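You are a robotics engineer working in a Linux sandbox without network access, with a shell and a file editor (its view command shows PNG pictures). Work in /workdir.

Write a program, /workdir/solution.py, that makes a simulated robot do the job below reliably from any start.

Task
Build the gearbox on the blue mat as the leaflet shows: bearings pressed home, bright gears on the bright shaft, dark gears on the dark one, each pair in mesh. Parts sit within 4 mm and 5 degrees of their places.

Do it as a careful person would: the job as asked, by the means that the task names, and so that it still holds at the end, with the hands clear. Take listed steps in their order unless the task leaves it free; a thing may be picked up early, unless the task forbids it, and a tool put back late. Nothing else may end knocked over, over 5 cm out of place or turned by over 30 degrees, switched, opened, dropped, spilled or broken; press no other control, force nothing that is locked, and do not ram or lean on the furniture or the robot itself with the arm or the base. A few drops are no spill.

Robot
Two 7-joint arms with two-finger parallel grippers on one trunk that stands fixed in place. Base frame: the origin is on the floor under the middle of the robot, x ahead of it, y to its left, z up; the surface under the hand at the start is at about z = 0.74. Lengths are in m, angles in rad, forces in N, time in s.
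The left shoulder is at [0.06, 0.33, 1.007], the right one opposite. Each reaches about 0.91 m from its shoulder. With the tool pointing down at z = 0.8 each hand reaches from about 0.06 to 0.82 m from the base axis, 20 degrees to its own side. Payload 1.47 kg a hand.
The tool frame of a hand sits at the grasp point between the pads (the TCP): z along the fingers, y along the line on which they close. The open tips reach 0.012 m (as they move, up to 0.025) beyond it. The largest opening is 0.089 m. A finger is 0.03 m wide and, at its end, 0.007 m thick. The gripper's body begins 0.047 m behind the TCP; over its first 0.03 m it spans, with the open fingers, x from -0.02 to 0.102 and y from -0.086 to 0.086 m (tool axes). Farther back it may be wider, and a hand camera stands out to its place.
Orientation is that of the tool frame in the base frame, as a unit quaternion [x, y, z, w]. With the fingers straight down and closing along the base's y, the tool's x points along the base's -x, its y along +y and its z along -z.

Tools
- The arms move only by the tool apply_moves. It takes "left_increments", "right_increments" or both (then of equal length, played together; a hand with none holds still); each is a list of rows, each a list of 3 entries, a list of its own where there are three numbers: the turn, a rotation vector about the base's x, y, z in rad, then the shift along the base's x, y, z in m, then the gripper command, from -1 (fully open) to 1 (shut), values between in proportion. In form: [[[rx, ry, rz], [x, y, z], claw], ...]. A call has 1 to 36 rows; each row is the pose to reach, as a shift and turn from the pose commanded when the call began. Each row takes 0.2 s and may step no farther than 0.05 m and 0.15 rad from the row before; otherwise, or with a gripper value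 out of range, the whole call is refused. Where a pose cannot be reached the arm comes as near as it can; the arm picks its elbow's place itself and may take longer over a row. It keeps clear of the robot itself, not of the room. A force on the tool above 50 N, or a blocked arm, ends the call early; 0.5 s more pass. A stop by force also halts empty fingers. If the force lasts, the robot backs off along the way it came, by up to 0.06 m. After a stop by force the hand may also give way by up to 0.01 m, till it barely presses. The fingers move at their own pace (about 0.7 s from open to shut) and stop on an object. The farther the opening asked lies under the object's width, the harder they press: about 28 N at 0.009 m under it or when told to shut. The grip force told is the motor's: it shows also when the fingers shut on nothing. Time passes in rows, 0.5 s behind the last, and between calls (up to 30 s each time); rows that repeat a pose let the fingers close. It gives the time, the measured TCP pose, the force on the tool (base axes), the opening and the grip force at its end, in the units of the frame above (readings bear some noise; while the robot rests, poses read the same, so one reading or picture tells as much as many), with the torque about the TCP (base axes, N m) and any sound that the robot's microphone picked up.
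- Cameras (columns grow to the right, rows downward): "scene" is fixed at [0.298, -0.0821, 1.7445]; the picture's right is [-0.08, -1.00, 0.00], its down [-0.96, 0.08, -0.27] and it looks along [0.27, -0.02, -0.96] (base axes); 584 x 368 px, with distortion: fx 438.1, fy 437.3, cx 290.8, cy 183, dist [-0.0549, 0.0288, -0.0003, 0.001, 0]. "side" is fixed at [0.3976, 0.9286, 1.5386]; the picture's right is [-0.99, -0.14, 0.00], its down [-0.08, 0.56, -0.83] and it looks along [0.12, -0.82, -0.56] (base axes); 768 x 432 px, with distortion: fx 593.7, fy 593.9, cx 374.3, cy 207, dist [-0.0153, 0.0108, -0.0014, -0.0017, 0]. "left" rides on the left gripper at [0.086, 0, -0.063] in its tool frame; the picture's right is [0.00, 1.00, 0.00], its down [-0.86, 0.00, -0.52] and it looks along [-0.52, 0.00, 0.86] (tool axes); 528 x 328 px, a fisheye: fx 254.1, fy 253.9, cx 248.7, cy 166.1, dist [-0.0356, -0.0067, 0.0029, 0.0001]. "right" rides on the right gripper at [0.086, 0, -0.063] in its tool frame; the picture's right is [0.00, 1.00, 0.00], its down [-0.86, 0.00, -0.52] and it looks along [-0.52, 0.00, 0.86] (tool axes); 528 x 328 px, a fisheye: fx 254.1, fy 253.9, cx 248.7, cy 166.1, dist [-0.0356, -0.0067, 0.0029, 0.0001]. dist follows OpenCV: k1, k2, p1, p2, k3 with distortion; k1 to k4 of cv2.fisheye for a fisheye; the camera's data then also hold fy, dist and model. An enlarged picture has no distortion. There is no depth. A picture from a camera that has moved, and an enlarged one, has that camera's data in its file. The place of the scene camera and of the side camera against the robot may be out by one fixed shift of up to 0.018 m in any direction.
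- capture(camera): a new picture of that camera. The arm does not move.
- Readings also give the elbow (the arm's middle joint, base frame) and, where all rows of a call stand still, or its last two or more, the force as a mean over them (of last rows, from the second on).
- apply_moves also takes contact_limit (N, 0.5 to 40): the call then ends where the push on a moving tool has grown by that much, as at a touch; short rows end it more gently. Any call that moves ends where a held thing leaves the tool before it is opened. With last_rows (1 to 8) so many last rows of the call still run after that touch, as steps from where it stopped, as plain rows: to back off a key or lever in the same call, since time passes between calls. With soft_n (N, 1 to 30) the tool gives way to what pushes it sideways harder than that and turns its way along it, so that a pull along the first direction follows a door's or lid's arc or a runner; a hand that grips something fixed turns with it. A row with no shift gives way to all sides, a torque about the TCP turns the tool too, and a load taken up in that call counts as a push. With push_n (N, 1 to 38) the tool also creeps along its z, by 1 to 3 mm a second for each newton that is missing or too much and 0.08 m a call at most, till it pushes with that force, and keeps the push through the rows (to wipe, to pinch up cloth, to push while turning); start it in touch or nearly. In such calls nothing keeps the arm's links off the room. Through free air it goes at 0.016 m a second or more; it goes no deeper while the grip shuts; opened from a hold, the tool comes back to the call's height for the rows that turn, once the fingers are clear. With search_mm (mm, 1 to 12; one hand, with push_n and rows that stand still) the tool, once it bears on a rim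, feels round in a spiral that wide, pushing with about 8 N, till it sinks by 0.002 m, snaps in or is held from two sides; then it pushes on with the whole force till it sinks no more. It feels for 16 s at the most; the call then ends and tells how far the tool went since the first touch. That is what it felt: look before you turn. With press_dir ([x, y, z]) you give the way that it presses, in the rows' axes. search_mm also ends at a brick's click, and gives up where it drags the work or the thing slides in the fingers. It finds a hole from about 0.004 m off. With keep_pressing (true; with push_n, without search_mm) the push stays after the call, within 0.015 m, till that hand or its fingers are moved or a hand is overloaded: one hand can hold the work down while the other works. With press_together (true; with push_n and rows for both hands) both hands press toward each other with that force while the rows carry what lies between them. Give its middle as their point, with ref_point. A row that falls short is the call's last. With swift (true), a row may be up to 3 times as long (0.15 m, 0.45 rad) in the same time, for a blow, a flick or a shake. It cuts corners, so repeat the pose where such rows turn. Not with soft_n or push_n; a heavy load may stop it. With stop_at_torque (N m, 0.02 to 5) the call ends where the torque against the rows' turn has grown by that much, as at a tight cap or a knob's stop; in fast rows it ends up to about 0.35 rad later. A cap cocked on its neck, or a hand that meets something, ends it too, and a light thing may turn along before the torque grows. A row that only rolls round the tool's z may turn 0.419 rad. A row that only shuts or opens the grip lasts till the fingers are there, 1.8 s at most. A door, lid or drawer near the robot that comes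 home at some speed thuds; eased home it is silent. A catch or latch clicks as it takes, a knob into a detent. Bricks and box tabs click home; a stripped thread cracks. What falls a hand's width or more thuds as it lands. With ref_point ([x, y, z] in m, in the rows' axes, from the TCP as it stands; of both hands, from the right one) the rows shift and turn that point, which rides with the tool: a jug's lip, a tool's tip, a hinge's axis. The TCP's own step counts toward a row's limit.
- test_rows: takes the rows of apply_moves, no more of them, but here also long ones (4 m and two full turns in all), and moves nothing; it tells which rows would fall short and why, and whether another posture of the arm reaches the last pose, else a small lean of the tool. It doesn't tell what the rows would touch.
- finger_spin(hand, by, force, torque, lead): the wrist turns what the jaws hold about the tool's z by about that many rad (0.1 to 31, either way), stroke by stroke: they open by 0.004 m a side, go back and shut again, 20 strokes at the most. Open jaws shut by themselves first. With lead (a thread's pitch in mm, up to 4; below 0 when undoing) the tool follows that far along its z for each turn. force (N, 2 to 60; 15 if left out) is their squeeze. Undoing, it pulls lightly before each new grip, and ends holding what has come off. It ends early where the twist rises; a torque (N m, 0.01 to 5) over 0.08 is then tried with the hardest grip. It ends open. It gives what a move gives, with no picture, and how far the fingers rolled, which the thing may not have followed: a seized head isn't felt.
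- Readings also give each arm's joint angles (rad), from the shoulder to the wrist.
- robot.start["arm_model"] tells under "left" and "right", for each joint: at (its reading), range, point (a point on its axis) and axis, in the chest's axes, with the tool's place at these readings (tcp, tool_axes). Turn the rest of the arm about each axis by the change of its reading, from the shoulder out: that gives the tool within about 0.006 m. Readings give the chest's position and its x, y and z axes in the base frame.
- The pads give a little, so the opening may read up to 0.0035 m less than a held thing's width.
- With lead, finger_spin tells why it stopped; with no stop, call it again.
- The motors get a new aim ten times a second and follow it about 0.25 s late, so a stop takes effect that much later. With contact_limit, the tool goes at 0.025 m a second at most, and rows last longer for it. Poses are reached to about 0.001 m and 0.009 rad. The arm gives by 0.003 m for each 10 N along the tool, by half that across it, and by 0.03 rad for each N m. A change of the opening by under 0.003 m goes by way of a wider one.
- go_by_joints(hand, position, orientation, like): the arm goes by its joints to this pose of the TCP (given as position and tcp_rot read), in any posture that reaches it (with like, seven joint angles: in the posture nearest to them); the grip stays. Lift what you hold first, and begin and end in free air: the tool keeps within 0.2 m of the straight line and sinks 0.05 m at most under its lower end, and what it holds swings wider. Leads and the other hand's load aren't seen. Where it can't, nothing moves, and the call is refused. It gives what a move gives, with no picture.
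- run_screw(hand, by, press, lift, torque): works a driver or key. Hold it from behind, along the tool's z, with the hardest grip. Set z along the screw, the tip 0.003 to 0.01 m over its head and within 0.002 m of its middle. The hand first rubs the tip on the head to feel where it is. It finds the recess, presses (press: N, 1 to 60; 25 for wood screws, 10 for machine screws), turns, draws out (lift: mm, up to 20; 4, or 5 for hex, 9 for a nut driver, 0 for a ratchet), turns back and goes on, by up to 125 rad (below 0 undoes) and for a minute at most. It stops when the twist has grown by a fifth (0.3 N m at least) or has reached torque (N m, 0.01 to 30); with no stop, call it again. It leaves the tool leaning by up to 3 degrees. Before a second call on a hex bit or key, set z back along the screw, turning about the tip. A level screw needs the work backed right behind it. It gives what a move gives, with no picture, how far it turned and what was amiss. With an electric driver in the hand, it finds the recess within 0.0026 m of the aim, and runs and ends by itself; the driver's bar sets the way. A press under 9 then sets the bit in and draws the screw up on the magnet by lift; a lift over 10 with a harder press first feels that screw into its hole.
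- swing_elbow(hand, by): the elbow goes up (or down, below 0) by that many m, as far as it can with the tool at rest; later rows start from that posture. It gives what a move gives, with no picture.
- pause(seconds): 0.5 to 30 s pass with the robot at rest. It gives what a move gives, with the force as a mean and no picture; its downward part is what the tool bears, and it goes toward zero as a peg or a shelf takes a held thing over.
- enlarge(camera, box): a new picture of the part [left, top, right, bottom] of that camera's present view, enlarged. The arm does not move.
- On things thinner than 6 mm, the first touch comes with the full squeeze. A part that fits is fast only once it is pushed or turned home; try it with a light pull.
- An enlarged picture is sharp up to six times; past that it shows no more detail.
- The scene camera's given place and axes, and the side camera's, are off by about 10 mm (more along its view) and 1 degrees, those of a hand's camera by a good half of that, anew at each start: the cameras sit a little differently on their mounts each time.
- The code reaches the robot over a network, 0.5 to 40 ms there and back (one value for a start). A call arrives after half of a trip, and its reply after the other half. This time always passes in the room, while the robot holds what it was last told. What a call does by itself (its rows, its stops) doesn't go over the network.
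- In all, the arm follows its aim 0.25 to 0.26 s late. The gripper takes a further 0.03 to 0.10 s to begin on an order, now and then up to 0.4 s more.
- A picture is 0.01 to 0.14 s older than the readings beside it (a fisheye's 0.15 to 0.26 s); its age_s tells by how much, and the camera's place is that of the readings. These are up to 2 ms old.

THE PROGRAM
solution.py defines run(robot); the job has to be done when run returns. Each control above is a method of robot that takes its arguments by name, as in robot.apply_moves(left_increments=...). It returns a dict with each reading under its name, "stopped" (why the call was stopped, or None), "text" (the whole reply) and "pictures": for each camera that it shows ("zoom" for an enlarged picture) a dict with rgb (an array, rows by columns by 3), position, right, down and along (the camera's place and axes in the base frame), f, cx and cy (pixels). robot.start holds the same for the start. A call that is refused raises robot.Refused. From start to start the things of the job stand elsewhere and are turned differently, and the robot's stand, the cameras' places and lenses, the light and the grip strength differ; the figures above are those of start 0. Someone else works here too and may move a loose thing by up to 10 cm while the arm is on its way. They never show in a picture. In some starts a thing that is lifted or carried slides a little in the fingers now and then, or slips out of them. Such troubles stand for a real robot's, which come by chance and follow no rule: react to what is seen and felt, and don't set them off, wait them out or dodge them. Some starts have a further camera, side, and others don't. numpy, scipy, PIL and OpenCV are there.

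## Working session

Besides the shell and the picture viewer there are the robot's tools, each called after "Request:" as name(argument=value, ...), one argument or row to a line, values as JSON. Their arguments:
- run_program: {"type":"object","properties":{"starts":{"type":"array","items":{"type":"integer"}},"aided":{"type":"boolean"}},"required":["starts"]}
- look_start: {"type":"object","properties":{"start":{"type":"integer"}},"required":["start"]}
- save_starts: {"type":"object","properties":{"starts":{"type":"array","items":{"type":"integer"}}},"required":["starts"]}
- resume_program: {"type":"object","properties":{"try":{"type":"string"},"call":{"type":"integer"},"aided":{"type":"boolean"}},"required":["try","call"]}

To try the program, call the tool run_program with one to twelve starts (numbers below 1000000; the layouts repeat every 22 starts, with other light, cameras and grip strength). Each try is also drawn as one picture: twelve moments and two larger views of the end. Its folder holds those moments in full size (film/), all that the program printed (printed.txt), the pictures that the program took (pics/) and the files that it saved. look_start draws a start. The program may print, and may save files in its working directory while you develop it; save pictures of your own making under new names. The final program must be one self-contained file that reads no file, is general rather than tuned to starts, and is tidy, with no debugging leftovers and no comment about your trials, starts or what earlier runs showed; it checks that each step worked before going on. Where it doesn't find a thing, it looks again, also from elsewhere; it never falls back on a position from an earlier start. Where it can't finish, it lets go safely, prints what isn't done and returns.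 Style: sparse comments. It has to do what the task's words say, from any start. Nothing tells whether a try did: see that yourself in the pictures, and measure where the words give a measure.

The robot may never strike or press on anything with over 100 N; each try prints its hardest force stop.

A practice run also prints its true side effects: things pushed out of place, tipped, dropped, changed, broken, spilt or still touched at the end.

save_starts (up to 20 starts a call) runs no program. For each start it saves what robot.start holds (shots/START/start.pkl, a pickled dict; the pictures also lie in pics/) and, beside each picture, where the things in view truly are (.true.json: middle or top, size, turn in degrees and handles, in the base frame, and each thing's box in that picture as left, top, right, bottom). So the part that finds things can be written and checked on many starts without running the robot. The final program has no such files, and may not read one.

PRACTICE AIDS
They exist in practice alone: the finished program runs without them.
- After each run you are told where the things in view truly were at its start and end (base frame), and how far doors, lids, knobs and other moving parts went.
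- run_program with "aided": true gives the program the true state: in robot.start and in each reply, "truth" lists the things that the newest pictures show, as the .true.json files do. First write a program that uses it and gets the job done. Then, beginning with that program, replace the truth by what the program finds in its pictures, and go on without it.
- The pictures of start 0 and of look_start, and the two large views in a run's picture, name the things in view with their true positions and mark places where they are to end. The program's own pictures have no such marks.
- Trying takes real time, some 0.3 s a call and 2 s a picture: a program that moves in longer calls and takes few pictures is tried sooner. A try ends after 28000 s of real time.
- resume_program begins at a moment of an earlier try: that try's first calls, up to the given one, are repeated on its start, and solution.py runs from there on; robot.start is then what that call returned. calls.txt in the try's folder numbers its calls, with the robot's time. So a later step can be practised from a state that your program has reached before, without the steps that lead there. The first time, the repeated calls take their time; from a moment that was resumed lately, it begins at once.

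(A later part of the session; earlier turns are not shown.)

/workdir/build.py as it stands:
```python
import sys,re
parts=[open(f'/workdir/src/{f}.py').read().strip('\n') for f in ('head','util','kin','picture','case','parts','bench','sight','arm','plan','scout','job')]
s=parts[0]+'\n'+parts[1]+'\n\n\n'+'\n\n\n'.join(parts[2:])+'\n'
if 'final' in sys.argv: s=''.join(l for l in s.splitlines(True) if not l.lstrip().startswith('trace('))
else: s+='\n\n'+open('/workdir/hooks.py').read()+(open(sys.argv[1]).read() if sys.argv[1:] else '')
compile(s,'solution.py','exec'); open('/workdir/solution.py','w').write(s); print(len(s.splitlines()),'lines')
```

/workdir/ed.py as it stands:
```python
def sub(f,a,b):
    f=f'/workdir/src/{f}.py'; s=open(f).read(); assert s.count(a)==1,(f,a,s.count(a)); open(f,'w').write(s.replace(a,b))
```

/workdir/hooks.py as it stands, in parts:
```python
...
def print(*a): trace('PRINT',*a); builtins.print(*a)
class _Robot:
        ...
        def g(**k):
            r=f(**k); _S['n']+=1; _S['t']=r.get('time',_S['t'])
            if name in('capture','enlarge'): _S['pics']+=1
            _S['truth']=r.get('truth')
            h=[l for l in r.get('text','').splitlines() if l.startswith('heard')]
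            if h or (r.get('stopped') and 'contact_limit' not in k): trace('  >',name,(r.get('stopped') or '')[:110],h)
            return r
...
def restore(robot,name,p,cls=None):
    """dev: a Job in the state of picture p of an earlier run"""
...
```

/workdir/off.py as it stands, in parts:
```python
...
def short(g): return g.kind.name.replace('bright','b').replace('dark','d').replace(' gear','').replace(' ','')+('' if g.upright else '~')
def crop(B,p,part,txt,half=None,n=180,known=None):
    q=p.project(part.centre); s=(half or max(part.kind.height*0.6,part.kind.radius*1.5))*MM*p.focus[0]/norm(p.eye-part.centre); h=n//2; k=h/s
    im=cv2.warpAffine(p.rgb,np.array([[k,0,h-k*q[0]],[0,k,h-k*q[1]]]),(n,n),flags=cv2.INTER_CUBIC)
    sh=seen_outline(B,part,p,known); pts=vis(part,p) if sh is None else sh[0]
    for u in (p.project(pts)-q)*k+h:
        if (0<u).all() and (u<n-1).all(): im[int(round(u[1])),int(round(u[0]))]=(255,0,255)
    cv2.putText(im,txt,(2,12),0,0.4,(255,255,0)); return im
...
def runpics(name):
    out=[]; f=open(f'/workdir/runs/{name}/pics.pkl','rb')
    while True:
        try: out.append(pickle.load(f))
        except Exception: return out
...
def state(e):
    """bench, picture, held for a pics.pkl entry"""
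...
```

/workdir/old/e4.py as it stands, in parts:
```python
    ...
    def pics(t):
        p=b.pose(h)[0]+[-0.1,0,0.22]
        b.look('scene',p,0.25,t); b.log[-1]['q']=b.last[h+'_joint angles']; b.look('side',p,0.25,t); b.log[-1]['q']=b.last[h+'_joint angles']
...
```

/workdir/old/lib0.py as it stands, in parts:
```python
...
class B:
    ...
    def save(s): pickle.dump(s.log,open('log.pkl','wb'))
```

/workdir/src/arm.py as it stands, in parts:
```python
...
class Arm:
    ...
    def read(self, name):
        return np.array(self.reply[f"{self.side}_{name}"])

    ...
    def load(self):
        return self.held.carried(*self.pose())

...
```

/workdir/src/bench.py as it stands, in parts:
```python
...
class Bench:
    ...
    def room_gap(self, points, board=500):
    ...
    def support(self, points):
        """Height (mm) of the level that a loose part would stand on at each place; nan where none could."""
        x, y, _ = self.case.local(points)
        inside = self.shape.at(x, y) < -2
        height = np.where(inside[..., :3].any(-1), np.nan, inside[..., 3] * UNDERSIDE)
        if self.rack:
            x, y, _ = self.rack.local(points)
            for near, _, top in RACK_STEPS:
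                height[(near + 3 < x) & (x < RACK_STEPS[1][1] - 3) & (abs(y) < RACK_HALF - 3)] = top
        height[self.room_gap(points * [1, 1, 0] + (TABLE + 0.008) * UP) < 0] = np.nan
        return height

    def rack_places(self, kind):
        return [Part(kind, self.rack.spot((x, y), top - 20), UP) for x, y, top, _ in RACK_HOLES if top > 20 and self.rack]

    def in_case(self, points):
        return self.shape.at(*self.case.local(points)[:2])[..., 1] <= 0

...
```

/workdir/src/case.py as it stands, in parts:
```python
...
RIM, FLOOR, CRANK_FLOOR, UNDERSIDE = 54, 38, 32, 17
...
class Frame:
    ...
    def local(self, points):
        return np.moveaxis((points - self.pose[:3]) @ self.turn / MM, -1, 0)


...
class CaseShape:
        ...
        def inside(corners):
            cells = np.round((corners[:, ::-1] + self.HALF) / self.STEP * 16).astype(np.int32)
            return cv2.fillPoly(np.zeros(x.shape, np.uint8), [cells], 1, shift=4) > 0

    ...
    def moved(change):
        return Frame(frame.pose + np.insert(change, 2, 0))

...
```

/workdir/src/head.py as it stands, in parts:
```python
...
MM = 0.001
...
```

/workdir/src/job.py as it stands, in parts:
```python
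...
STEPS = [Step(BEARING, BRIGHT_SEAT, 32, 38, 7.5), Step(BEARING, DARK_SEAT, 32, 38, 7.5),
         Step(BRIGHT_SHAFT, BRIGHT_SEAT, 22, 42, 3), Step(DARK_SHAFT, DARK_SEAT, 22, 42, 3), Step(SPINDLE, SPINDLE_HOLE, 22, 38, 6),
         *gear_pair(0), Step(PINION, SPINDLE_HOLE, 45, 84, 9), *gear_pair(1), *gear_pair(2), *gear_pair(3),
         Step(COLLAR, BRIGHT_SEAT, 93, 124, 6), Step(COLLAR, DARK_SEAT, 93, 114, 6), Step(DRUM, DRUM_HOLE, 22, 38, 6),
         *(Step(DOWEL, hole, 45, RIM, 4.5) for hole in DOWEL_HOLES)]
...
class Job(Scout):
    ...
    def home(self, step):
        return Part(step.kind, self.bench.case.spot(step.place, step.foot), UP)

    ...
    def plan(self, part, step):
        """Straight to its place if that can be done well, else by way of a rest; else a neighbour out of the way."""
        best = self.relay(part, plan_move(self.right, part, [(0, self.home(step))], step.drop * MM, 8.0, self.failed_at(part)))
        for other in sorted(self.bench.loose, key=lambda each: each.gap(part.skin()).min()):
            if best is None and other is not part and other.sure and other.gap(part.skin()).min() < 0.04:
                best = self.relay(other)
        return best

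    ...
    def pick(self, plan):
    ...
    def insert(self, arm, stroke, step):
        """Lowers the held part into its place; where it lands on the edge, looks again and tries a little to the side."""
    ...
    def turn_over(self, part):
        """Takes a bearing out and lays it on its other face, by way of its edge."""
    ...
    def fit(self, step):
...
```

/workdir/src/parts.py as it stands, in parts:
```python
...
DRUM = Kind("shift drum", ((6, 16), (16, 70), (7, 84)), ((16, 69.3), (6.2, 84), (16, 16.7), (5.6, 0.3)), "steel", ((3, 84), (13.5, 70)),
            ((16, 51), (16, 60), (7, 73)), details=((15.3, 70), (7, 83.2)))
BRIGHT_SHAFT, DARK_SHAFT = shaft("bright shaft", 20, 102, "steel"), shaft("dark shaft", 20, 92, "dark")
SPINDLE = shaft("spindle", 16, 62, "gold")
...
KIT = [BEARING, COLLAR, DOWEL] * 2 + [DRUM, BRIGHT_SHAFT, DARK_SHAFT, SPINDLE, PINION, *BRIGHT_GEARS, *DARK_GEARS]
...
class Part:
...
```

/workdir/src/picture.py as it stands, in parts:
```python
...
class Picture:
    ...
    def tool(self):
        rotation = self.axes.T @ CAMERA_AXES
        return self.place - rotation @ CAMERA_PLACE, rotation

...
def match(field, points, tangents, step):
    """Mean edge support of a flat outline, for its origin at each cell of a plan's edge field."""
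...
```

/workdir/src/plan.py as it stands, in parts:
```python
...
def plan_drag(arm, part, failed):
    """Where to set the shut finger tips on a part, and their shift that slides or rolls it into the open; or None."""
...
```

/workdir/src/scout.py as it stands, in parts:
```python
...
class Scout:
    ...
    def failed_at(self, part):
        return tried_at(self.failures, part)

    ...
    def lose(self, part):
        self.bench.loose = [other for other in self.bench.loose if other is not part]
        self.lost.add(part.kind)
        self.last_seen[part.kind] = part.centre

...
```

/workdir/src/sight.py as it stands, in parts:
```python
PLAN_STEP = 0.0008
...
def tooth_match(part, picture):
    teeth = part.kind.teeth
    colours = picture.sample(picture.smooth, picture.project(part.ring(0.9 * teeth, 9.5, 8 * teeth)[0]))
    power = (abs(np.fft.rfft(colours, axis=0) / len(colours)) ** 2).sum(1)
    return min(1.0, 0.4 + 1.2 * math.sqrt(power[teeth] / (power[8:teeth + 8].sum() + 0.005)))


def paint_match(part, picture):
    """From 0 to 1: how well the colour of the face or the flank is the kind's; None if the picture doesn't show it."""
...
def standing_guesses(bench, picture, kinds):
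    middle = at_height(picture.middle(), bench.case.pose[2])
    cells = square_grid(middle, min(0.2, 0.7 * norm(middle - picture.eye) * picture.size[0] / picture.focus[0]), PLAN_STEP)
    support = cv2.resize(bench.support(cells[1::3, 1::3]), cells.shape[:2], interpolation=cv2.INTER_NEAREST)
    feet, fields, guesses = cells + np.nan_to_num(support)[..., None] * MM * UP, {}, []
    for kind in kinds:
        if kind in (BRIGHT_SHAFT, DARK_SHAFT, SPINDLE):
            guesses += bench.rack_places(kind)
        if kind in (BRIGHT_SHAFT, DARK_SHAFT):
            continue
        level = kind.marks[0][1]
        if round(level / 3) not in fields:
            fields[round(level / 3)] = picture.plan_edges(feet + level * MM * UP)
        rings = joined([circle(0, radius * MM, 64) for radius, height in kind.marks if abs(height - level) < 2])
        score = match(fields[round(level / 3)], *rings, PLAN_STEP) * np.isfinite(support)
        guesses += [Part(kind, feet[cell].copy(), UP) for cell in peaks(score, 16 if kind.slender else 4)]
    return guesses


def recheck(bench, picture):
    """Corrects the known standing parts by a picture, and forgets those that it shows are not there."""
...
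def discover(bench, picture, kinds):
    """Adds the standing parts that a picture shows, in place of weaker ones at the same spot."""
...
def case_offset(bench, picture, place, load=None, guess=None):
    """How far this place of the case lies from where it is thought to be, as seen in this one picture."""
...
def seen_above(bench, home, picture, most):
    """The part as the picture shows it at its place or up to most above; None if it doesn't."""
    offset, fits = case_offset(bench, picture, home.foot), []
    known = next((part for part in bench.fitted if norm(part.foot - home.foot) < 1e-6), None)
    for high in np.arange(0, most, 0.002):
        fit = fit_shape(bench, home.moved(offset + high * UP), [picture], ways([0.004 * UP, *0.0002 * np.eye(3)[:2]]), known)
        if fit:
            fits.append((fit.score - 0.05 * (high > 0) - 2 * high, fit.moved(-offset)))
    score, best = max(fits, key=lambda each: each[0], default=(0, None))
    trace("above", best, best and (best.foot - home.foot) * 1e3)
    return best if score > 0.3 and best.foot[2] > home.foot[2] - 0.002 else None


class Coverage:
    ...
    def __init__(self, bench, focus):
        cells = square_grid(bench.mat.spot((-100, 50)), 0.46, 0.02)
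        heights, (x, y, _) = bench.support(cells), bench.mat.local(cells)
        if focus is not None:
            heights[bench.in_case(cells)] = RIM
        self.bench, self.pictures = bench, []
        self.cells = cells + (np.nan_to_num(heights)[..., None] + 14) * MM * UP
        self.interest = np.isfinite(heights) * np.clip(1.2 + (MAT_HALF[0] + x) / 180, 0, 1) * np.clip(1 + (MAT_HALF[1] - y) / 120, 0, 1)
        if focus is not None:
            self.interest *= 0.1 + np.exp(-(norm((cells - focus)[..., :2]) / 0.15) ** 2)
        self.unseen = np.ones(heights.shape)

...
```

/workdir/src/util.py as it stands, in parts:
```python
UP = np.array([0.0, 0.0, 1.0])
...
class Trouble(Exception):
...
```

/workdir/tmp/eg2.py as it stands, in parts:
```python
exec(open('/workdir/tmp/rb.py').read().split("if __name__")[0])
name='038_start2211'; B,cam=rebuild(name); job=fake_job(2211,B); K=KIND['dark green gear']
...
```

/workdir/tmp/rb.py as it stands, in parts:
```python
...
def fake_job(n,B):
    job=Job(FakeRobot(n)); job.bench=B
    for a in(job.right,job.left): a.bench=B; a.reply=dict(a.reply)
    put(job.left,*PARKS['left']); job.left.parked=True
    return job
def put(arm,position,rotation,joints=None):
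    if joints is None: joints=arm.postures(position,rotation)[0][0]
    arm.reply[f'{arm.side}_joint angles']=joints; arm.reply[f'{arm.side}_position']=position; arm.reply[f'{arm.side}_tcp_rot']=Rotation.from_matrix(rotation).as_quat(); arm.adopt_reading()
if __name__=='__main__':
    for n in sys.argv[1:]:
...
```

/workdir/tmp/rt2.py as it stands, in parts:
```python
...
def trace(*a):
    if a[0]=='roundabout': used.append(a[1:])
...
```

Request:
resume_program(
  try="040_start1115",
  call=134,
)

```text
start 1115: the program ran to its end; ended at 537 s after 170 calls; force stops 0; side effects: none; picture: runs/044_start1115/film.png
truly, at the start (base frame, m): long bright shaft middle [0.788, -0.204, 0.796], turned -90.0 degrees; dark shaft middle [0.788, -0.25, 0.791], turned -90.0 degrees; short yellow-plated spindle middle [0.756, -0.427, 0.771], turned -117.0 degrees; shift drum middle [0.627, -0.314, 0.782], turned 61.0 degrees; bronze thrust collar middle [0.509, -0.119, 0.744], turned 63.0 degrees; hollow dowel middle [0.68, -0.269, 0.75], turned 85.0 degrees; bronze thrust collar middle [0.584, -0.194, 0.744], turned 69.0 degrees; hollow dowel middle [0.693, -0.218, 0.75], turned -135.0 degrees; bright red-ringed gear middle [0.574, -0.06, 0.746], turned 69.0 degrees; dark red-ringed gear middle [0.439, 0.207, 0.746], turned -73.0 degrees; bright yellow-ringed gear middle [0.463, 0.101, 0.746], turned 143.0 degrees; dark yellow-ringed gear middle [0.585, 0.201, 0.746], turned 29.0 degrees; bright green-ringed gear middle [0.736, 0.255, 0.746], turned 60.0 degrees; dark green-ringed gear middle [0.689, 0.054, 0.746], turned -175.0 degrees; bright blue-ringed gear middle [0.569, 0.11, 0.746], turned 81.0 degrees; dark blue-ringed gear middle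 [0.746, 0.171, 0.746], turned 29.0 degrees
truly, at the end (base frame, m): long bright shaft middle [0.788, -0.204, 0.796], turned -90.0 degrees; dark shaft middle [0.788, -0.25, 0.791], turned -90.0 degrees; short yellow-plated spindle middle [0.756, -0.427, 0.771], turned -117.0 degrees; shift drum middle [0.627, -0.314, 0.782], turned 61.0 degrees; bronze thrust collar middle [0.509, -0.119, 0.744], turned 63.0 degrees; hollow dowel middle [0.68, -0.269, 0.75], turned 85.0 degrees; bronze thrust collar middle [0.584, -0.194, 0.744], turned 69.0 degrees; bright red-ringed gear middle [0.574, -0.06, 0.746], turned 69.0 degrees; dark red-ringed gear middle [0.439, 0.207, 0.746], turned -73.0 degrees; bright yellow-ringed gear middle [0.463, 0.101, 0.746], turned 143.0 degrees; dark yellow-ringed gear middle [0.585, 0.201, 0.746], turned 29.0 degrees; bright green-ringed gear middle [0.736, 0.255, 0.746], turned 60.0 degrees; dark green-ringed gear middle [0.689, 0.054, 0.746], turned -175.0 degrees; bright blue-ringed gear middle [0.569, 0.11, 0.746], turned 81.0 degrees; dark blue-ringed gear middle [0.746, 0.171, 0.746], turned 29.0 degrees; white-ringed kick pinion middle [0.478, 0.017, 0.746], turned 143.0 degrees
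The bearing: the fingers did not close on it.
The bearing: the fingers did not close on it.
The bearing: it slipped in the fingers.
The bearing: it did not snap in, and has been turned over.
```

```bash
cd /workdir; grep -v -E "case offset|joints|loose" runs/044_start1115/log.txt | cut -c1-230
```

```text
0s #0 p0 STEP bearing 0
0s #1 p1 above bearing@[ 654.  -119.9  777.9] s0.76x1 [-0.72 -0.08  0.61]
260s #6 p2 pressed -3.17 [-3.4 -0.8 10.4] 
263s #8 p3 above bearing@[ 654.  -120.   777.9] s0.81x1 [-0.7 -0.1  0.6]
269s #12 p4 pressed -3.05 [-5.8 -2.   9.6] 
272s #14 p5 above bearing@[ 654.1 -119.9  778.5] s0.83x1 [-0.64 -0.05  1.25]
279s #18 p6 pressed -3.60 [-6.  -2.2  9.7] 
282s #20 p7 above bearing@[ 654.2 -119.9  778.5] s0.83x1 [-0.55 -0.07  1.23]
282s #20 p7 turning bearing@[ 654.7 -119.9  777.3] s0.60x2 right c3.6 [c3.6 yaw1.05 p-0.00 o38 d0.0] [c0.0 yaw1.05 p-0.00 o32 d0.0] held[ 0.  0. 32.] p0.00 out[0. 0.] to [ 510. -191.  740.] t0.00
291s #23 p8 hover bearing@[ 654.6 -119.3  777.4] s0.59x1 [-0.17  0.61  0.16]
294s #24 p8 short [1.36 3.54 1.43] [ 0.34  0.72 -0.    1.5   0.    0.93  2.43]
296s #26 p8 gripped 17.70 28.00 [-0.4  0.6  2.4] [ 0.34  0.72 -0.    1.48  0.    0.94  2.43]
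297s #27 p8 PRINT The bearing: the fingers did not close on it.
300s #28 p8 STEP bearing 1
309s #36 p12 examined bearing@[ 654.  -120.   777.3] s0.63x3 -> bearing@[ 654.9 -119.5  777.3] s0.69x3 bearing@[ 654.7 -119.5  777.2]ax[ 0.05 -0.    1.  ] s0.72x3
309s #36 p12 plan bearing@[ 654.7 -119.5  777.2]ax[ 0.05 -0.    1.  ] s0.72x3 right c5.1 [c4.6 yaw0.59 p-0.04 o38 d0.0] [c0.5 yaw5.10 p-0.00 o32 d3.0] held[-8.  0. 32.] p0.00 out[0. 0.] to [ 655. -120.  772.] t0.00
317s #38 p13 hover bearing@[ 655.1 -119.   777.3]ax[ 0.05 -0.    1.  ] s0.59x1 [0.39 0.46 0.16]
320s #39 p13 short [ 1.96 -2.06  1.02] [ 0.35  0.73 -0.02  1.46  0.03  1.    2.87]
322s #41 p13   > apply_moves stopped in row 1 (right hand): the held thing left the tool; the commanded pose is now the measured one []
322s #41 p13 gripped 17.80 28.00 [0.5 0.1 0.6] [ 0.34  0.73 -0.02  1.45  0.04  1.    2.86]
323s #42 p13 PRINT The bearing: the fingers did not close on it.
326s #43 p13 STEP bearing 2
333s #49 p16 examined bearing@[ 654.7 -119.5  777.2]ax[ 0.05 -0.    1.  ] s0.72x3 -> bearing@[ 654.2 -119.5  777.2]ax[ 0.05 -0.    1.  ] s0.66x3 bearing@[ 654.4 -119.7  777. ] s0.71x3
333s #49 p16 plan bearing@[ 654.4 -119.7  777. ] s0.71x3 right c4.8 [c4.4 yaw4.42 p0.04 o38 d0.0] [c0.4 yaw5.10 p-0.00 o32 d1.5] held[11.  0. 32.] p0.00 out[0. 0.] to [ 655. -120.  772.] t0.00
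337s #51 p17 hover bearing@[ 654.3 -119.5  777.1] s0.88x1 [-0.07  0.21  0.16]
341s #53 p17 gripped 27.30 28.00 [ 2.5 -0.7  0.6] [ 0.36  0.7  -0.02  1.51 -0.04  0.93 -0.9 ]
341s #54 p18 held [-1.39  0.    1.16] look 0.68 [ 0.13 -0.15 -1.74] 1.54
343s #55 p18 PRINT The bearing: it slipped in the fingers.
346s #57 p18 STEP bearing 3
346s #58 p19 above bearing@[ 655.4 -119.9  780.1] s0.66x1 [ 0.67 -0.05  2.82]
353s #63 p20 pressed -4.97 [-2.4  0.3  6.7] 
356s #65 p21 above bearing@[ 655.  -119.3  778.5] s0.87x1 [0.24 0.6  1.2 ]
363s #69 p22 pressed -3.45 [-2.9 -1.6  9.4] 
366s #71 p23 above bearing@[ 655.  -119.2  778.3] s0.87x1 [0.27 0.7  1.04]
372s #75 p24 pressed -3.29 [-3.5 -0.5  9.6] 
375s #77 p25 above bearing@[ 655.  -119.3  778.4] s0.86x1 [0.25 0.6  1.16]
375s #77 p25 turning bearing@[ 654.7 -119.9  777.3] s0.60x2 right c3.6 [c3.6 yaw4.45 p-0.00 o38 d0.0] [c0.0 yaw4.45 p-0.00 o32 d0.0] held[ 0.  0. 32.] p0.00 out[0. 0.] to [ 520. -191.  740.] t0.00
378s #80 p26 hover bearing@[ 654.7 -120.   777.5] s0.77x1 [-0.07 -0.14  0.25]
383s #82 p26 gripped 27.80 28.00 [-1.  -0.4  1.3] [ 0.33  0.72  0.02  1.48 -0.02  0.93 -0.95]
383s #83 p27 held [-1.63  0.   -1.14] look 0.58 [ 0.34 -0.14 -0.95] -0.45
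387s #84 p27 replanned [c0.0 yaw4.45 p0.00 o32 d0.0] bearing@[ 519.7 -190.9  745.3]
392s #89 p28 load 0.58 0.56 0.57 [ 0.09  0.03 -0.09] -0.23
396s #90 p28 lowered True 1.92 [-0.11 -0.8   0.  ] [-1.42 -0.47 -0.14]
409s #98 p31 examined bearing@[ 519.7 -190.9  745.3] s0.50x2 -> bearing@[ 519.2 -190.7  745.3] s0.77x3 bearing@[ 519.2 -190.7  745.3] s0.77x3
409s #98 p31 turning bearing@[ 519.2 -190.7  745.3] s0.77x3 right c3.5 [c1.6 yaw2.88 p0.55 o38 d0.0] [c1.9 yaw3.14 p-1.02 o32 d3.0] held[ 7.  0. 30.] p0.55 out[0. 0.] to [ 555. -251.  754.] t1.57
420s #101 p32 hover bearing@[ 519.4 -190.2  745.5] s0.58x1 [0.26 0.47 0.25]
424s #103 p32 gripped 27.50 28.00 [1.9 0.7 1.7] [0.12 0.72 0.08 1.6  0.18 1.33 0.36]
424s #104 p33 held [-0.32 -0.   -0.31] look 0.59 [ 2.64 -0.11 -3.31] 1.25
435s #112 p34 load 0.59 0.57 0.58 [-0.49 -0.01  0.62] -0.05
439s #113 p34 lowered True 3.88 [ 0.24  0.8  -0.38] [-0.42  0.31 -0.25]
456s #122 p37 examined bearing~@[ 550.3 -250.5  754.3]ax[-1.  0.  0.] s0.50x2 -> bearing~@[ 550.1 -252.6  754.3]ax[-1.    0.03  0.  ] s0.19x3 bearing~@[ 549.9 -255.1  754.3]ax[ 1.   -0.01  0.  ] s0.53x3
456s #122 p37 turning bearing~@[ 549.9 -255.1  754.3]ax[ 1.   -0.01  0.  ] s0.53x3 right c3.5 [c1.5 yaw6.28 p-0.57 o38 d0.0] [c1.9 yaw4.19 p0.30 o32 d0.0] held[-5.  0. 24.] p1.00 out[0. 0.] to [ 522. -188.  749.] t0.70
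472s #125 p38 hover bearing~@[ 550.  -255.2  754.5]ax[ 1.   -0.01  0.  ] s0.90x1 [ 0.06 -0.11  0.25]
476s #127 p38 gripped 27.50 28.00 [0.  0.6 1.6] [ 0.65  0.98 -0.79  1.4   0.59  1.62  2.91]
476s #128 p39 held [-1.34  0.   -1.38] look 0.73 [ 0.88 -0.49 -1.13] -0.64
480s #129 p39 replanned [c1.9 yaw3.14 p0.30 o32 d0.0] bearing~@[ 520.4 -211.1  753.1]ax[-0.64  0.    0.76]
486s #134 p40 load 0.73 0.63 0.70 [ 1.77 -0.05 -1.6 ] -0.56
490s #135 p40 lowered False 0.00 [-1.41 -0.6  -2.18] [-0.48 -0.38  1.79]
501s #143 p43 examined bearing@[ 520.4 -211.1  745.3] s0.50x2 -> bearing@[ 523.9 -211.6  745.3] s0.78x3 bearing@[ 523.9 -211.6  745.3] s0.78x3
501s #143 p43 PRINT The bearing: it did not snap in, and has been turned over.
501s #143 p43 STEP bearing 4
501s #143 p43 plan bearing@[ 523.9 -211.6  745.3] s0.78x3 right c0.4 [c0.0 yaw4.97 p-0.00 o38 d0.0] [c0.4 yaw4.97 p-0.00 o32 d3.0] held[ 0.  0. 30.] p0.00 out[0. 0.] to [ 655. -120.  772.] t0.00
506s #146 p44 hover bearing@[ 524.  -212.1  745.5] s0.79x1 [ 0.08 -0.53  0.25]
510s #148 p44 gripped 27.40 28.00 [-0.2  0.3  0.1] [ 0.23  0.36  0.02  2.21 -0.02  0.57 -1.57]
510s #149 p45 held [ 1.34 -0.   -0.01] look 0.61 [ 0.86 -0.12 -1.08] -0.11
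518s #155 p46 load 0.61 0.49 0.56 [-0.08  0.    0.17] -0.94
523s #158 p47 lowered False 0.00 [-0.58 -0.16  0.6 ] [-0.33  0.76  2.09]
527s #161 p48 above bearing@[ 654.5 -119.2  779. ] s0.83x1 [-0.2   0.66  1.77]
534s #166 p49   > apply_moves  ['heard: snap']
534s #166 p49 pressed -3.92 [-1.5 -0.5  7. ] heard: snap
537s #168 p50 above bearing@[ 654.6 -119.2  778.3] s0.85x1 [-0.18  0.67  1.06]
```

```bash
cd /workdir; cat > tmp/e2.py <<'EOF'
import sys; sys.path.insert(0,'/workdir')
from ed import sub
sub('job', '''        self.bench.loose.append(replace(home if down else part, sights=((0.6, part.foot + UP),) * 2))
        if not down:
            raise Trouble("it does not sit down")
        self.turns_left -= 1
        self.turn_over(self.bench.loose[-1])
''', '''        if not down:
            self.bench.loose.append(replace(part, sights=((0.6, part.foot + UP),) * 2))
            raise Trouble("it does not sit down")
        self.turns_left, self.let_go = self.turns_left - 1, home
        self.turn_over(home)
''')
sub('job', "        self.bench.loose.remove(part)\n        arm.held, arm.width", "        self.bench.forget(part)\n        arm.held, arm.width")
sub('scout', "        self.bench.loose = [other for other in self.bench.loose if other is not part]\n", "        self.bench.forget(part)\n")
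sub('bench', "    def room_gap(self", "    def forget(self, part):\n        self.loose = [other for other in self.loose if other is not part]\n\n    def room_gap(self")
sub('job', "0.003, 16.0, either_end=False)", "0.003, 16.0, self.failed_at(part), either_end=False)")
sub('job', '''turn it over")
            self.pick(plan)
''', '''turn it over")
            if self.bench.in_case(part.centre):  # it stands so little proud that the finger tips go right down to the floor
                plan.pick.position = plan.pick.position - 0.0012 * UP
            self.pick(plan)
''')
sub('job', "= 2, 3, self.right.heard", "= 2, 5, self.right.heard")
EOF
python tmp/e2.py
cat > tmp/ab.py <<'EOF'
import sys,re; sys.path.insert(0,'/workdir')
from off import *
out=[]
for r in sys.argv[1:]:
    E=runpics(r)
    for l in open(f'/workdir/runs/{r}/log.txt'):
        m=re.match(r'\d+s #\d+ p(\d+) above (\w+)~?@\[(.*?)\].* s([\d.]+)x1 \[(.*)\]',l)
        if not m: continue
        i=int(m[1]); s=float(m[4]); d=np.array(m[5].split(),float); c=np.array(m[3].split(),float)*MM
        if s<0.28: continue
        kind=next(k for k in KIT if short(Part(k,UP,UP))==m[2])
        B,p,h=state(E[i-1]); off=case_offset(B,p,c); g=Part(kind,c-kind.height/2*MM*UP+off,UP)
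        pm=paint_match(g,p); tm=tooth_match(g,p) if kind.teeth else 1
        out.append((m[2],s,pm,tm,d[2],r,i))
pickle.dump(out,open('/workdir/tmp/ab.pkl','wb'))
for k in dict.fromkeys(o[0] for o in out):
    L=[o for o in out if o[0]==k]
    print(k,len(L),'edge',np.percentile([o[1] for o in L],[0,20,50]),'paint',np.percentile([o[2] for o in L],[0,20,50]),'tooth',np.percentile([o[3] for o in L],[0,20,50]))
for o in out:
    if o[1]<0.45 or o[2]<0.5: print(o[0],f'{o[1]:.2f} {o[2]:.2f} {o[3]:.2f} high {o[4]:.1f}',o[5],o[6])
EOF
timeout 560 python tmp/ab.py 037_start1101 037_start1102 037_start1103 037_start1106 037_start1107 037_start1108 037_start1118 040_start1109 040_start1110 040_start1113 040_start1114 040_start1115 040_start1116
```

```text
bearing 58 edge [0.48 0.73 0.83] paint [1. 1. 1.] tooth [1. 1. 1.]
bshaft 11 edge [0.57 0.58 0.68] paint [1. 1. 1.] tooth [1. 1. 1.]
dshaft 12 edge [0.49 0.57 0.62] paint [1. 1. 1.] tooth [1. 1. 1.]
spindle 13 edge [0.61 0.67 0.74] paint [1. 1. 1.] tooth [1. 1. 1.]
bred 11 edge [0.47 0.49 0.51] paint [1. 1. 1.] tooth [1. 1. 1.]
dred 12 edge [0.68 0.72 0.76] paint [1. 1. 1.] tooth [0.54 0.55 0.71]
kickpinion 13 edge [0.7  0.74 0.75] paint [1. 1. 1.] tooth [1. 1. 1.]
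byellow 12 edge [0.48 0.54 0.6 ] paint [0.53 1.   1.  ] tooth [0.46 1.   1.  ]
dyellow 11 edge [0.34 0.77 0.78] paint [0. 1. 1.] tooth [0.59 0.76 0.81]
bgreen 11 edge [0.64 0.68 0.7 ] paint [1. 1. 1.] tooth [1. 1. 1.]
dgreen 10 edge [0.72 0.73 0.74] paint [1. 1. 1.] tooth [0.53 0.58 0.69]
bblue 10 edge [0.72 0.74 0.75] paint [1. 1. 1.] tooth [1. 1. 1.]
dblue 10 edge [0.58 0.7  0.72] paint [1. 1. 1.] tooth [0.49 0.55 0.68]
collar 20 edge [0.64 0.66 0.78] paint [0.   0.21 1.  ] tooth [1. 1. 1.]
shiftdrum 13 edge [0.53 0.55 0.62] paint [1. 1. 1.] tooth [1. 1. 1.]
dowel 29 edge [0.33 0.51 0.58] paint [0. 1. 1.] tooth [1. 1. 1.]
collar 0.68 0.22 1.00 high 0.6 037_start1103 121
collar 0.70 0.00 1.00 high -0.4 037_start1103 127
collar 0.80 0.00 1.00 high -0.0 037_start1107 151
collar 0.66 0.43 1.00 high -0.4 037_start1118 116
collar 0.84 0.00 1.00 high -0.1 037_start1118 122
dowel 0.44 1.00 1.00 high 0.3 040_start1109 245
dyellow 0.34 0.00 0.64 high -1.7 040_start1110 133
dowel 0.33 0.74 1.00 high -4.8 040_start1114 323
dowel 0.33 1.00 1.00 high -4.4 040_start1114 324
collar 0.65 0.18 1.00 high 0.5 040_start1115 270
dowel 0.58 0.00 1.00 high -4.0 040_start1115 293
dowel 0.58 0.00 1.00 high -8.2 040_start1116 273
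```

```bash
cd /workdir; cat > tmp/e3.py <<'EOF'
import sys; sys.path.insert(0,'/workdir')
from ed import sub
sub('sight', '''        if fit:
            fits.append((fit.score - 0.05 * (high > 0) - 2 * high, fit.moved(-offset)))
''', '''        if fit:
            other_colour = home.kind.teeth > 0 and (paint_match(fit, picture) or 0) < 0.2
            fits.append((fit.score - 0.05 * (high > 0) - 2 * high - 0.3 * other_colour, fit.moved(-offset)))
''')
sub('bench', '''        height = np.where(inside[..., :3].any(-1), np.nan, inside[..., 3] * UNDERSIDE)
''', '''        height = np.where(inside[..., 2], np.nan, (inside * self.shape.tops).max(-1))
''')
sub('sight', '''    feet, fields, guesses = cells + np.nan_to_num(support)[..., None] * MM * UP, {}, []
    for kind in kinds:
        if kind in (BRIGHT_SHAFT, DARK_SHAFT, SPINDLE):
            guesses += bench.rack_places(kind)
        if kind in (BRIGHT_SHAFT, DARK_SHAFT):
            continue
''', '''    feet, fields, guesses = cells + np.nan_to_num(support)[..., None] * MM * UP, {}, []
    for kind in kinds:
        astray = kind.long and bench.surveyed and not any(part.kind is kind and part.sure for part in bench.loose)
        if kind in (BRIGHT_SHAFT, DARK_SHAFT, SPINDLE):
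            guesses += bench.rack_places(kind)
        if kind in (BRIGHT_SHAFT, DARK_SHAFT) and not astray:
            continue
''')
sub('sight', "*rings, PLAN_STEP) * np.isfinite(support)", "*rings, PLAN_STEP) * (support < (math.inf if astray else CRANK_FLOOR))")
sub('sight', '''        if focus is not None:
            heights[bench.in_case(cells)] = RIM
''', '''        heights[bench.in_case(cells)] = np.nan if focus is None else RIM
''')
EOF
python tmp/e3.py; grep -n "support(" src/*.py
cat > tmp/st.py <<'EOF'
import sys; sys.path.insert(0,'/workdir')
from off import *
for r,a,b,kind in (('040_start1109',53,66,None),('040_start1114',82,96,None)):
    E=runpics(r); loose=None
    for i in range(a,b):
        B,p,h=state(E[i-1])
        K=[k for k in (BRIGHT_SHAFT,DARK_SHAFT,SPINDLE,DRUM) if not any(g.kind is k for g in B.fitted)]
        if loose is not None: B.loose=loose
        t=time.time(); recheck(B,p); discover(B,p,K); loose=B.loose
        print(r,i,f'{time.time()-t:.1f}s',[(short(g),tuple((g.centre*1e3).round()),round(g.score,2),len(g.sights)) for g in B.loose if g.kind.long and not (g.sure and not B.in_case(g.centre))])
EOF
timeout 500 python tmp/st.py; grep -E "DROP|STEP" runs/040_start1109/log.txt | sed -n 5,14p
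```

```text
src/bench.py:92:    def support(self, points):
src/bench.py:120:        cells = cells[(self.mat.local(cells)[0] > -MAT_HALF[0] - 50) & (self.support(cells) == 0)]
src/case.py:108:    guess = shifts[picture.edge_support(points + shifts, tangents).mean(1).argmax(), 0]
src/picture.py:87:    def edge_support(self, points, tangents, width=None, crisp=False):
src/sight.py:94:        start[:3] = shifts[pictures[0].edge_support(points[::2] + shifts[:, None], tangents[::2], 0.0009).mean(1).argmax()]
src/sight.py:101:        support, sides = picture.edge_support(*outline(amounts, picture), 0.0007), seen[picture][2]
src/sight.py:133:    support = cv2.resize(bench.support(cells[1::3, 1::3]), cells.shape[:2], interpolation=cv2.INTER_NEAREST)
src/sight.py:242:        total, count = total + (picture.edge_support(points, tangents, crisp=True) * shown).sum(1), count + shown.sum(1) + 8
src/sight.py:271:    for level in {0, np.nan_to_num(bench.support(part.centre[None])[0])}:
src/sight.py:340:    support = picture.edge_support(*holes(change, picture), 0.0005).mean()
src/sight.py:367:        heights, (x, y, _) = bench.support(cells), bench.mat.local(cells)
040_start1109 53 1.0s [('bshaft', (659.0, -138.0, 829.0), 0.65, 1)]
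040_start1109 54 0.7s [('bshaft', (658.0, -138.0, 829.0), 0.6, 2)]
040_start1109 55 0.5s [('bshaft', (658.0, -138.0, 829.0), 0.6, 2)]
040_start1109 56 0.4s [('bshaft', (658.0, -138.0, 829.0), 0.6, 2)]
040_start1109 57 0.4s [('bshaft', (658.0, -138.0, 829.0), 0.6, 2)]
040_start1109 58 0.5s [('bshaft', (659.0, -138.0, 829.0), 0.56, 3)]
040_start1109 59 0.4s [('bshaft', (659.0, -138.0, 829.0), 0.56, 3)]
040_start1109 60 0.4s [('bshaft', (659.0, -138.0, 829.0), 0.56, 3)]
040_start1109 61 0.4s [('bshaft', (659.0, -138.0, 829.0), 0.56, 3)]
040_start1109 62 0.4s [('bshaft', (659.0, -138.0, 829.0), 0.56, 3)]
040_start1109 63 0.5s [('bshaft', (659.0, -138.0, 829.0), 0.56, 3)]
040_start1109 64 0.5s [('bshaft', (659.0, -138.0, 829.0), 0.55, 4)]
040_start1109 65 0.6s [('bshaft', (659.0, -138.0, 829.0), 0.55, 5)]
040_start1114 82 0.8s [('bshaft', (636.0, -161.0, 829.0), 0.5, 1)]
040_start1114 83 0.5s [('bshaft', (636.0, -162.0, 829.0), 0.49, 2)]
040_start1114 84 0.3s [('bshaft', (636.0, -162.0, 829.0), 0.49, 2)]
040_start1114 85 0.4s [('bshaft', (636.0, -162.0, 829.0), 0.49, 2)]
040_start1114 86 0.3s [('bshaft', (636.0, -162.0, 829.0), 0.49, 2)]
040_start1114 87 0.3s [('bshaft', (636.0, -162.0, 829.0), 0.49, 2)]
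040_start1114 88 0.4s [('bshaft', (636.0, -162.0, 829.0), 0.49, 2)]
040_start1114 89 0.4s [('bshaft', (636.0, -162.0, 829.0), 0.49, 2)]
040_start1114 90 0.3s [('bshaft', (636.0, -162.0, 829.0), 0.49, 2)]
040_start1114 91 0.3s [('bshaft', (636.0, -162.0, 829.0), 0.49, 2)]
040_start1114 92 0.8s [('bshaft', (636.0, -160.0, 829.0), 0.46, 3)]
040_start1114 93 0.4s [('bshaft', (636.0, -160.0, 829.0), 0.46, 3)]
040_start1114 94 0.4s [('bshaft', (636.0, -160.0, 829.0), 0.46, 3)]
040_start1114 95 0.3s [('bshaft', (636.0, -160.0, 829.0), 0.46, 3)]
234s #99 p31 DROP bearing@[ 603.2 -119.1  825.1] 7 8
238s #103 p31 STEP bearing 1
245s #109 p34 STEP bearing 2
324s #147 p49 STEP bright shaft 0
342s #159 p52 DROP bshaft@[ 658.3 -137.6  863.9] 2 5
346s #163 p52 STEP bright shaft 1
624s #207 p73 STEP bright shaft 2
624s #207 p73 STEP bright shaft 3
1106s #276 p103 STEP bright shaft 4
1136s #282 p106 STEP bright shaft 5
```

```bash
cd /workdir; grep -E "DROP|FAILED|no room" runs/040_start1113/log.txt | cut -c1-150; echo; grep -E "DROP|FAILED|no room" runs/040_start1116/log.txt | cut -c1-150; sed -n 160,165p runs/040_start1109/calls.txt; cat > tmp/mk.py <<'EOF'
import sys
run,p=sys.argv[1],int(sys.argv[2]); step=sys.argv[3] if sys.argv[3:] else None
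open('/workdir/tmp/x_gen.py','w').write(f'''
def run(robot):
    try:
        job=restore(robot,'{run}',{p}); arm=job.right
        f=open('/workdir/runs/{run}/pics.pkl','rb'); E=[pickle.load(f) for _ in range(9)]
        job.earlier=[Picture(dict(e,rgb=cv2.imdecode(e['jpg'],1)),arm.camera,0.0) for e in E[2:] if e['arm']=='right']
        kind=arm.held.kind
        job.todo=STEPS[next(i for i,s in enumerate(STEPS) if s.kind is kind):]
        job.let_go,arm.held=arm.load(),None; job.lose(job.let_go)
        job.fit(job.todo[0])
    except Exception: trace('EXC',traceback.format_exc()); builtins.print(traceback.format_exc()[-600:])
''')
EOF
python tmp/mk.py 040_start1109 52; python build.py tmp/x_gen.py
```

```text
95s #37 p14 DROP bearing@[ 584.9 -265.8  812.9] 2 6
181s #92 p30 DROP bearing@[ 502.2 -230.8  801.4] 1 5
246s #139 p44 DROP bshaft@[ 694.5 -262.   858.9] 1 6
1052s #281 p99 DROP dshaft@[ 659.3 -235.7  848. ] 3 7
1141s #337 p112 DROP spindle@[ 631.9 -208.6  921.5] 9 10
1257s #402 p128 DROP kickpinion@[ 685.5 -164.7  853.1] 1 4
1373s #457 p144 DROP byellow@[ 604.2 -129.9  896.9] 3 4
1398s #477 p148 DROP dyellow@[633.4 -72.6 912.9] 4 8
1506s #534 p164 DROP bgreen@[637.2 -57.1 854.1]ax[ 0.09 -0.12  0.99] 6 9
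1556s #554 p172 PRINT The bright green gear: there is no room to take hold of it.
1556s #554 p172 PRINT The bright green gear: there is no room to take hold of it.
1970s #666 p219 PRINT The bright green gear: there is no room to take hold of it.
1970s #666 p219 PRINT The bright green gear: there is no room to take hold of it.
2259s #721 p245 PRINT FAILED the bright green gear could not be fitted
2259s #721 p245 FAILED bright green gear
2319s #756 p254 DROP dblue@[695.5 -48.3 805.7]ax[ 0.04 -0.06  1.  ] 2 8
2420s #820 p270 DROP shiftdrum@[ 601.1 -284.5  950.5]ax[-0.16 -0.26  0.95] 4 10
2604s #929 p304 DROP dowel@[ 557.9 -155.3  857.5] 5 8

125s #51 p19 DROP bearing@[ 602.9 -130.1  827.8] 3 4
195s #105 p33 DROP bshaft@[ 623.5 -149.3  888.2] 4 6
862s #208 p79 PRINT The bright shaft: there is no room to take hold of it.
862s #208 p79 PRINT The bright shaft: there is no room to take hold of it.
1266s #335 p126 DROP bred@[658.3 -88.  870.2]ax[-0.35 -0.14  0.93] 3 6
1466s #448 p155 DROP kickpinion@[559.8  -7.5 904.5] 7 13
1535s #492 p165 DROP byellow@[ 602.2 -128.9  895.2] 4 5
1568s #516 p171 DROP dyellow@[627.6  17.5 857.7] 1 7
2294s #690 p243 PRINT FAILED the dark yellow gear could not be fitted
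2294s #690 p243 FAILED dark yellow gear
2322s #705 p246 DROP bgreen@[672.9 -53.2 814.9]ax[ 0.04 -0.06  1.  ] 4 8
2415s #773 p262 DROP collar@[ 603.4 -129.7  895. ] 8 9
2477s #819 p272 DROP dowel@[ 562.2 -106.8  900.5] 6 7
3711s #1232 p449 PRINT The dowel: there is no room to take hold of it.
3711s #1232 p449 PRINT The dowel: there is no room to take hold of it.
3940s #1286 p474 PRINT The dowel: there is no room to take hold of it.
3940s #1286 p474 PRINT The dowel: there is no room to take hold of it.
4236s #1346 p501 PRINT FAILED the dowel could not be fitted
4236s #1346 p501 FAILED dowel
160 343.3 s apply_moves
161 344.2 s apply_moves
162 345.1 s apply_moves
163 345.8 s apply_moves
164 347.1 s go_by_joints
165 347.5 s enlarge
2458 lines
```

Request:
resume_program(
  try="040_start1109",
  call=163,
)

```text
start 1109: the program ran to its end; ended at 381 s after 26 calls; force stops 0; side effects: none; picture: runs/045_start1109/film.png
truly, at the start (base frame, m): long bright shaft middle [0.721, -0.241, 0.796], turned -86.0 degrees; dark shaft middle [0.724, -0.287, 0.791], turned -86.0 degrees; short yellow-plated spindle middle [0.43, -0.389, 0.771], turned -164.0 degrees; shift drum middle [0.478, -0.097, 0.756], turned -127.0 degrees; bronze thrust collar middle [0.801, -0.379, 0.744], turned -7.0 degrees; hollow dowel middle [0.73, -0.018, 0.75], turned 25.0 degrees; bronze thrust collar middle [0.476, -0.264, 0.744], turned -169.0 degrees; hollow dowel middle [0.471, -0.347, 0.75], turned 3.0 degrees; bright red-ringed gear middle [0.493, -0.193, 0.746], turned 64.0 degrees; dark red-ringed gear middle [0.451, 0.231, 0.746], turned 9.0 degrees; bright yellow-ringed gear middle [0.828, 0.177, 0.746], turned -6.0 degrees; dark yellow-ringed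 gear middle [0.588, 0.176, 0.746], turned -101.0 degrees; bright green-ringed gear middle [0.644, 0.261, 0.746], turned -96.0 degrees; dark green-ringed gear middle [0.574, -0.255, 0.746], turned 29.0 degrees; bright blue-ringed gear middle [0.413, -0.082, 0.746], turned 169.0 degrees; dark blue-ringed gear middle [0.454, 0.001, 0.746], turned 104.0 degrees
truly, at the end (base frame, m): long bright shaft middle [0.604, -0.08, 0.813], turned -84.0 degrees; dark shaft middle [0.724, -0.287, 0.791], turned -86.0 degrees; short yellow-plated spindle middle [0.43, -0.389, 0.771], turned -164.0 degrees; shift drum middle [0.478, -0.097, 0.756], turned -127.0 degrees; bronze thrust collar middle [0.801, -0.379, 0.744], turned -7.0 degrees; hollow dowel middle [0.73, -0.018, 0.75], turned 25.0 degrees; bronze thrust collar middle [0.476, -0.264, 0.744], turned -169.0 degrees; hollow dowel middle [0.471, -0.347, 0.75], turned 3.0 degrees; bright red-ringed gear middle [0.493, -0.193, 0.746], turned 64.0 degrees; dark red-ringed gear middle [0.451, 0.231, 0.746], turned 9.0 degrees; bright yellow-ringed gear middle [0.828, 0.177, 0.746], turned -6.0 degrees; dark yellow-ringed gear middle [0.588, 0.176, 0.746], turned -101.0 degrees; bright green-ringed gear middle [0.644, 0.261, 0.746], turned -96.0 degrees; dark green-ringed gear middle [0.574, -0.255, 0.746], turned 29.0 degrees; bright blue-ringed gear middle [0.413, -0.082, 0.746], turned 169.0 degrees; dark blue-ringed gear middle [0.454, 0.001, 0.746], turned 104.0 degrees
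```

```bash
cd /workdir; grep -E "examined" runs/040_start1113/log.txt | grep bgreen | head -4 | cut -c1-260; grep -E "plan dowel" runs/040_start1116/log.txt | head -3 | cut -c1-200;  grep -E "plan bshaft" runs/040_start1116/log.txt | head -3 | cut -c1-200; grep -n "def " tmp/rb.py; sed -n '/def fake_job/,/^def /p' tmp/rb.py
```

```text
1541s #548 p169 examined bgreen@[611.  -64.8 780.2]ax[-0.01  0.08  1.  ] s0.31x2 -> bgreen@[611.1 -65.  780.2]ax[-0.01  0.08  1.  ] s0.68x3 bgreen@[611.4 -65.5 779.7]ax[-0.07  0.18  0.98] s0.80x3
1556s #554 p172 examined bgreen@[611.4 -65.5 779.7]ax[-0.07  0.18  0.98] s0.39x3 -> bgreen@[611.4 -65.2 779.7]ax[-0.07  0.18  0.98] s0.75x3 bgreen@[611.5 -65.1 779.5]ax[-0.08  0.14  0.99] s0.77x3
1635s #568 p179 examined bgreen~@[599.  -13.7 783.6]ax[ 0.01  0.88 -0.47] s0.32x1 -> bgreen~@[599.2 -10.9 783.6]ax[-0.01  0.88 -0.47] s0.09x1 bgreen~@[597.6 -12.8 786.2]ax[ 0.04  0.84 -0.53] s0.02x1
1701s #590 p189 examined bgreen~@[520.6 -58.5 786.9]ax[0.99 0.06 0.15] s0.23x1 -> bgreen~@[518.2 -57.9 786.9]ax[0.99 0.01 0.15] s0.00x3 None
2459s #805 p270 plan dowel@[ 579.6 -382.1  750.4] s0.68x34 right c0.1 [c0.0 yaw1.44 p-0.00 o20 d0.0] [c0.0 yaw1.83 p-0.00 o14 d0.0] held[ 0.  0. 36.] p0.00 out[0. 0.] to [ 562. -106.  785.] t0.00
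2574s #853 p286 plan dowel@[ 640.9 -507.6  750.4] s0.66x16 right c1.6 [c0.8 yaw4.71 p0.40 o20 d0.0] [c0.9 yaw5.37 p0.40 o14 d3.0] held[ 0.  0. 35.] p0.40 out[0. 0.] to [ 562. -106.  785.] t0.00
2701s #928 p317 plan dowel@[ 488.5 -106.8  750.4] s0.56x3 right c0.1 [c0.0 yaw3.80 p-0.00 o20 d0.0] [c0.0 yaw3.40 p-0.00 o14 d0.0] held[ 0.  0. 36.] p0.00 out[0. 0.] to [ 562. -106.  785.] t0.00
179s #93 p31 plan bshaft@[ 694.9 -268.   796.4] s0.73x4 right c0.0 [c0.0 yaw1.83 p-0.00 o23 d0.0] [c0.0 yaw1.83 p-0.00 o18 d0.0] held[  0.   0. 103.] p0.00 out[0. 0.] to [ 604. -130.  762.] t0.00
862s #208 p79 plan bshaft~@[787.3 -38.7 754. ]ax[ 0.01 -1.    0.05] s0.55x1 None
862s #208 p79 plan bshaft~@[787.3 -38.7 754. ]ax[ 0.01 -1.    0.05] s0.55x1 None
4:def pic(name,n,cam,opening=0.0):
8:def numbers(name): return sorted(int(os.path.basename(f).split('_')[0]) for f in glob.glob(f'/workdir/runs/{name}/pics/*.json') if not os.path.basename(f).startswith('000'))
9:def rebuild(name):
24:    def __init__(s,n): s.start=dict(pickle.load(open(f'/workdir/shots/{n%22}/start.pkl','rb')))
25:def fake_job(n,B):
30:def put(arm,position,rotation,joints=None):
def fake_job(n,B):
    job=Job(FakeRobot(n)); job.bench=B
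    for a in(job.right,job.left): a.bench=B; a.reply=dict(a.reply)
    put(job.left,*PARKS['left']); job.left.parked=True
    return job
def put(arm,position,rotation,joints=None):
```

```bash
cd /workdir; grep -E "plan dowel" runs/040_start1116/log.txt | grep None | head -2 | cut -c1-200; sed -n '/def put/,$p' tmp/rb.py | head -12; cat > tmp/cp.py <<'EOF'
import sys; sys.path.insert(0,'/workdir'); sys.path.insert(0,'/workdir/tmp')
from off import *
import off
exec(open('/workdir/tmp/rb.py').read().split("if __name__")[0])
for r,i in (('040_start1113',173),('040_start1116',450)):
    E=runpics(r); B,p,h=state(E[i-1]); job=fake_job(int(r[-4:]),B); put(job.right,*p.tool())
    parts=[g for g in B.loose if B.in_case(g.centre)]
    for g in parts:
        step=next(s for s in STEPS if s.kind is g.kind); t=time.time(); pl=job.plan(g,step)
        print(r,short(g),g.centre*1e3,g.axis,B.case.local(g.centre),'plan',pl and (pl.cost,pl.place.target.foot),time.time()-t)
        if not pl: d=plan_drag(job.right,g,[]); print('drag',d and d[1])
        ims=[crop(B,state(E[k-1])[1],g,str(k),0.05,300) for k in range(i-3,i)]
    Image.fromarray(np.hstack(ims)).save(f'/workdir/tmp/cp{r[-1]}.png')
Image.fromarray(np.vstack([np.array(Image.open(f'/workdir/tmp/cp{k}.png')) for k in '36'])).save('/workdir/tmp/cp.png')
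EOF
timeout 400 python tmp/cp.py
```

```text
3003s #1027 p359 plan dowel~@[549.4 -71.3 763.4]ax[ 0.06 -1.   -0.06] s0.47x3 None
3711s #1232 p449 plan dowel~@[598.2 -59.1 777.2]ax[ 0.32 -0.95 -0.01] s0.42x3 None
def put(arm,position,rotation,joints=None):
    if joints is None: joints=arm.postures(position,rotation)[0][0]
    arm.reply[f'{arm.side}_joint angles']=joints; arm.reply[f'{arm.side}_position']=position; arm.reply[f'{arm.side}_tcp_rot']=Rotation.from_matrix(rotation).as_quat(); arm.adopt_reading()
if __name__=='__main__':
    for n in sys.argv[1:]:
        B,cam=rebuild(n); print(n,B.case.pose,B.mat.pose,B.leaflet.pose,B.rack.pose)
040_start1113 bgreen [611.48 -65.08 779.51] [-0.08  0.14  0.99] [ 7.82 65.24 39.23] plan (1.388886967219057, array([ 0.6 , -0.13,  0.81])) 2.0418777465820312
040_start1116 dowel~ [598.18 -59.15 777.2 ] [ 0.32 -0.95 -0.01] [-5.05 70.86 36.83] plan (4.627261076028357, array([ 0.49, -0.05,  0.75])) 28.801492929458618
```

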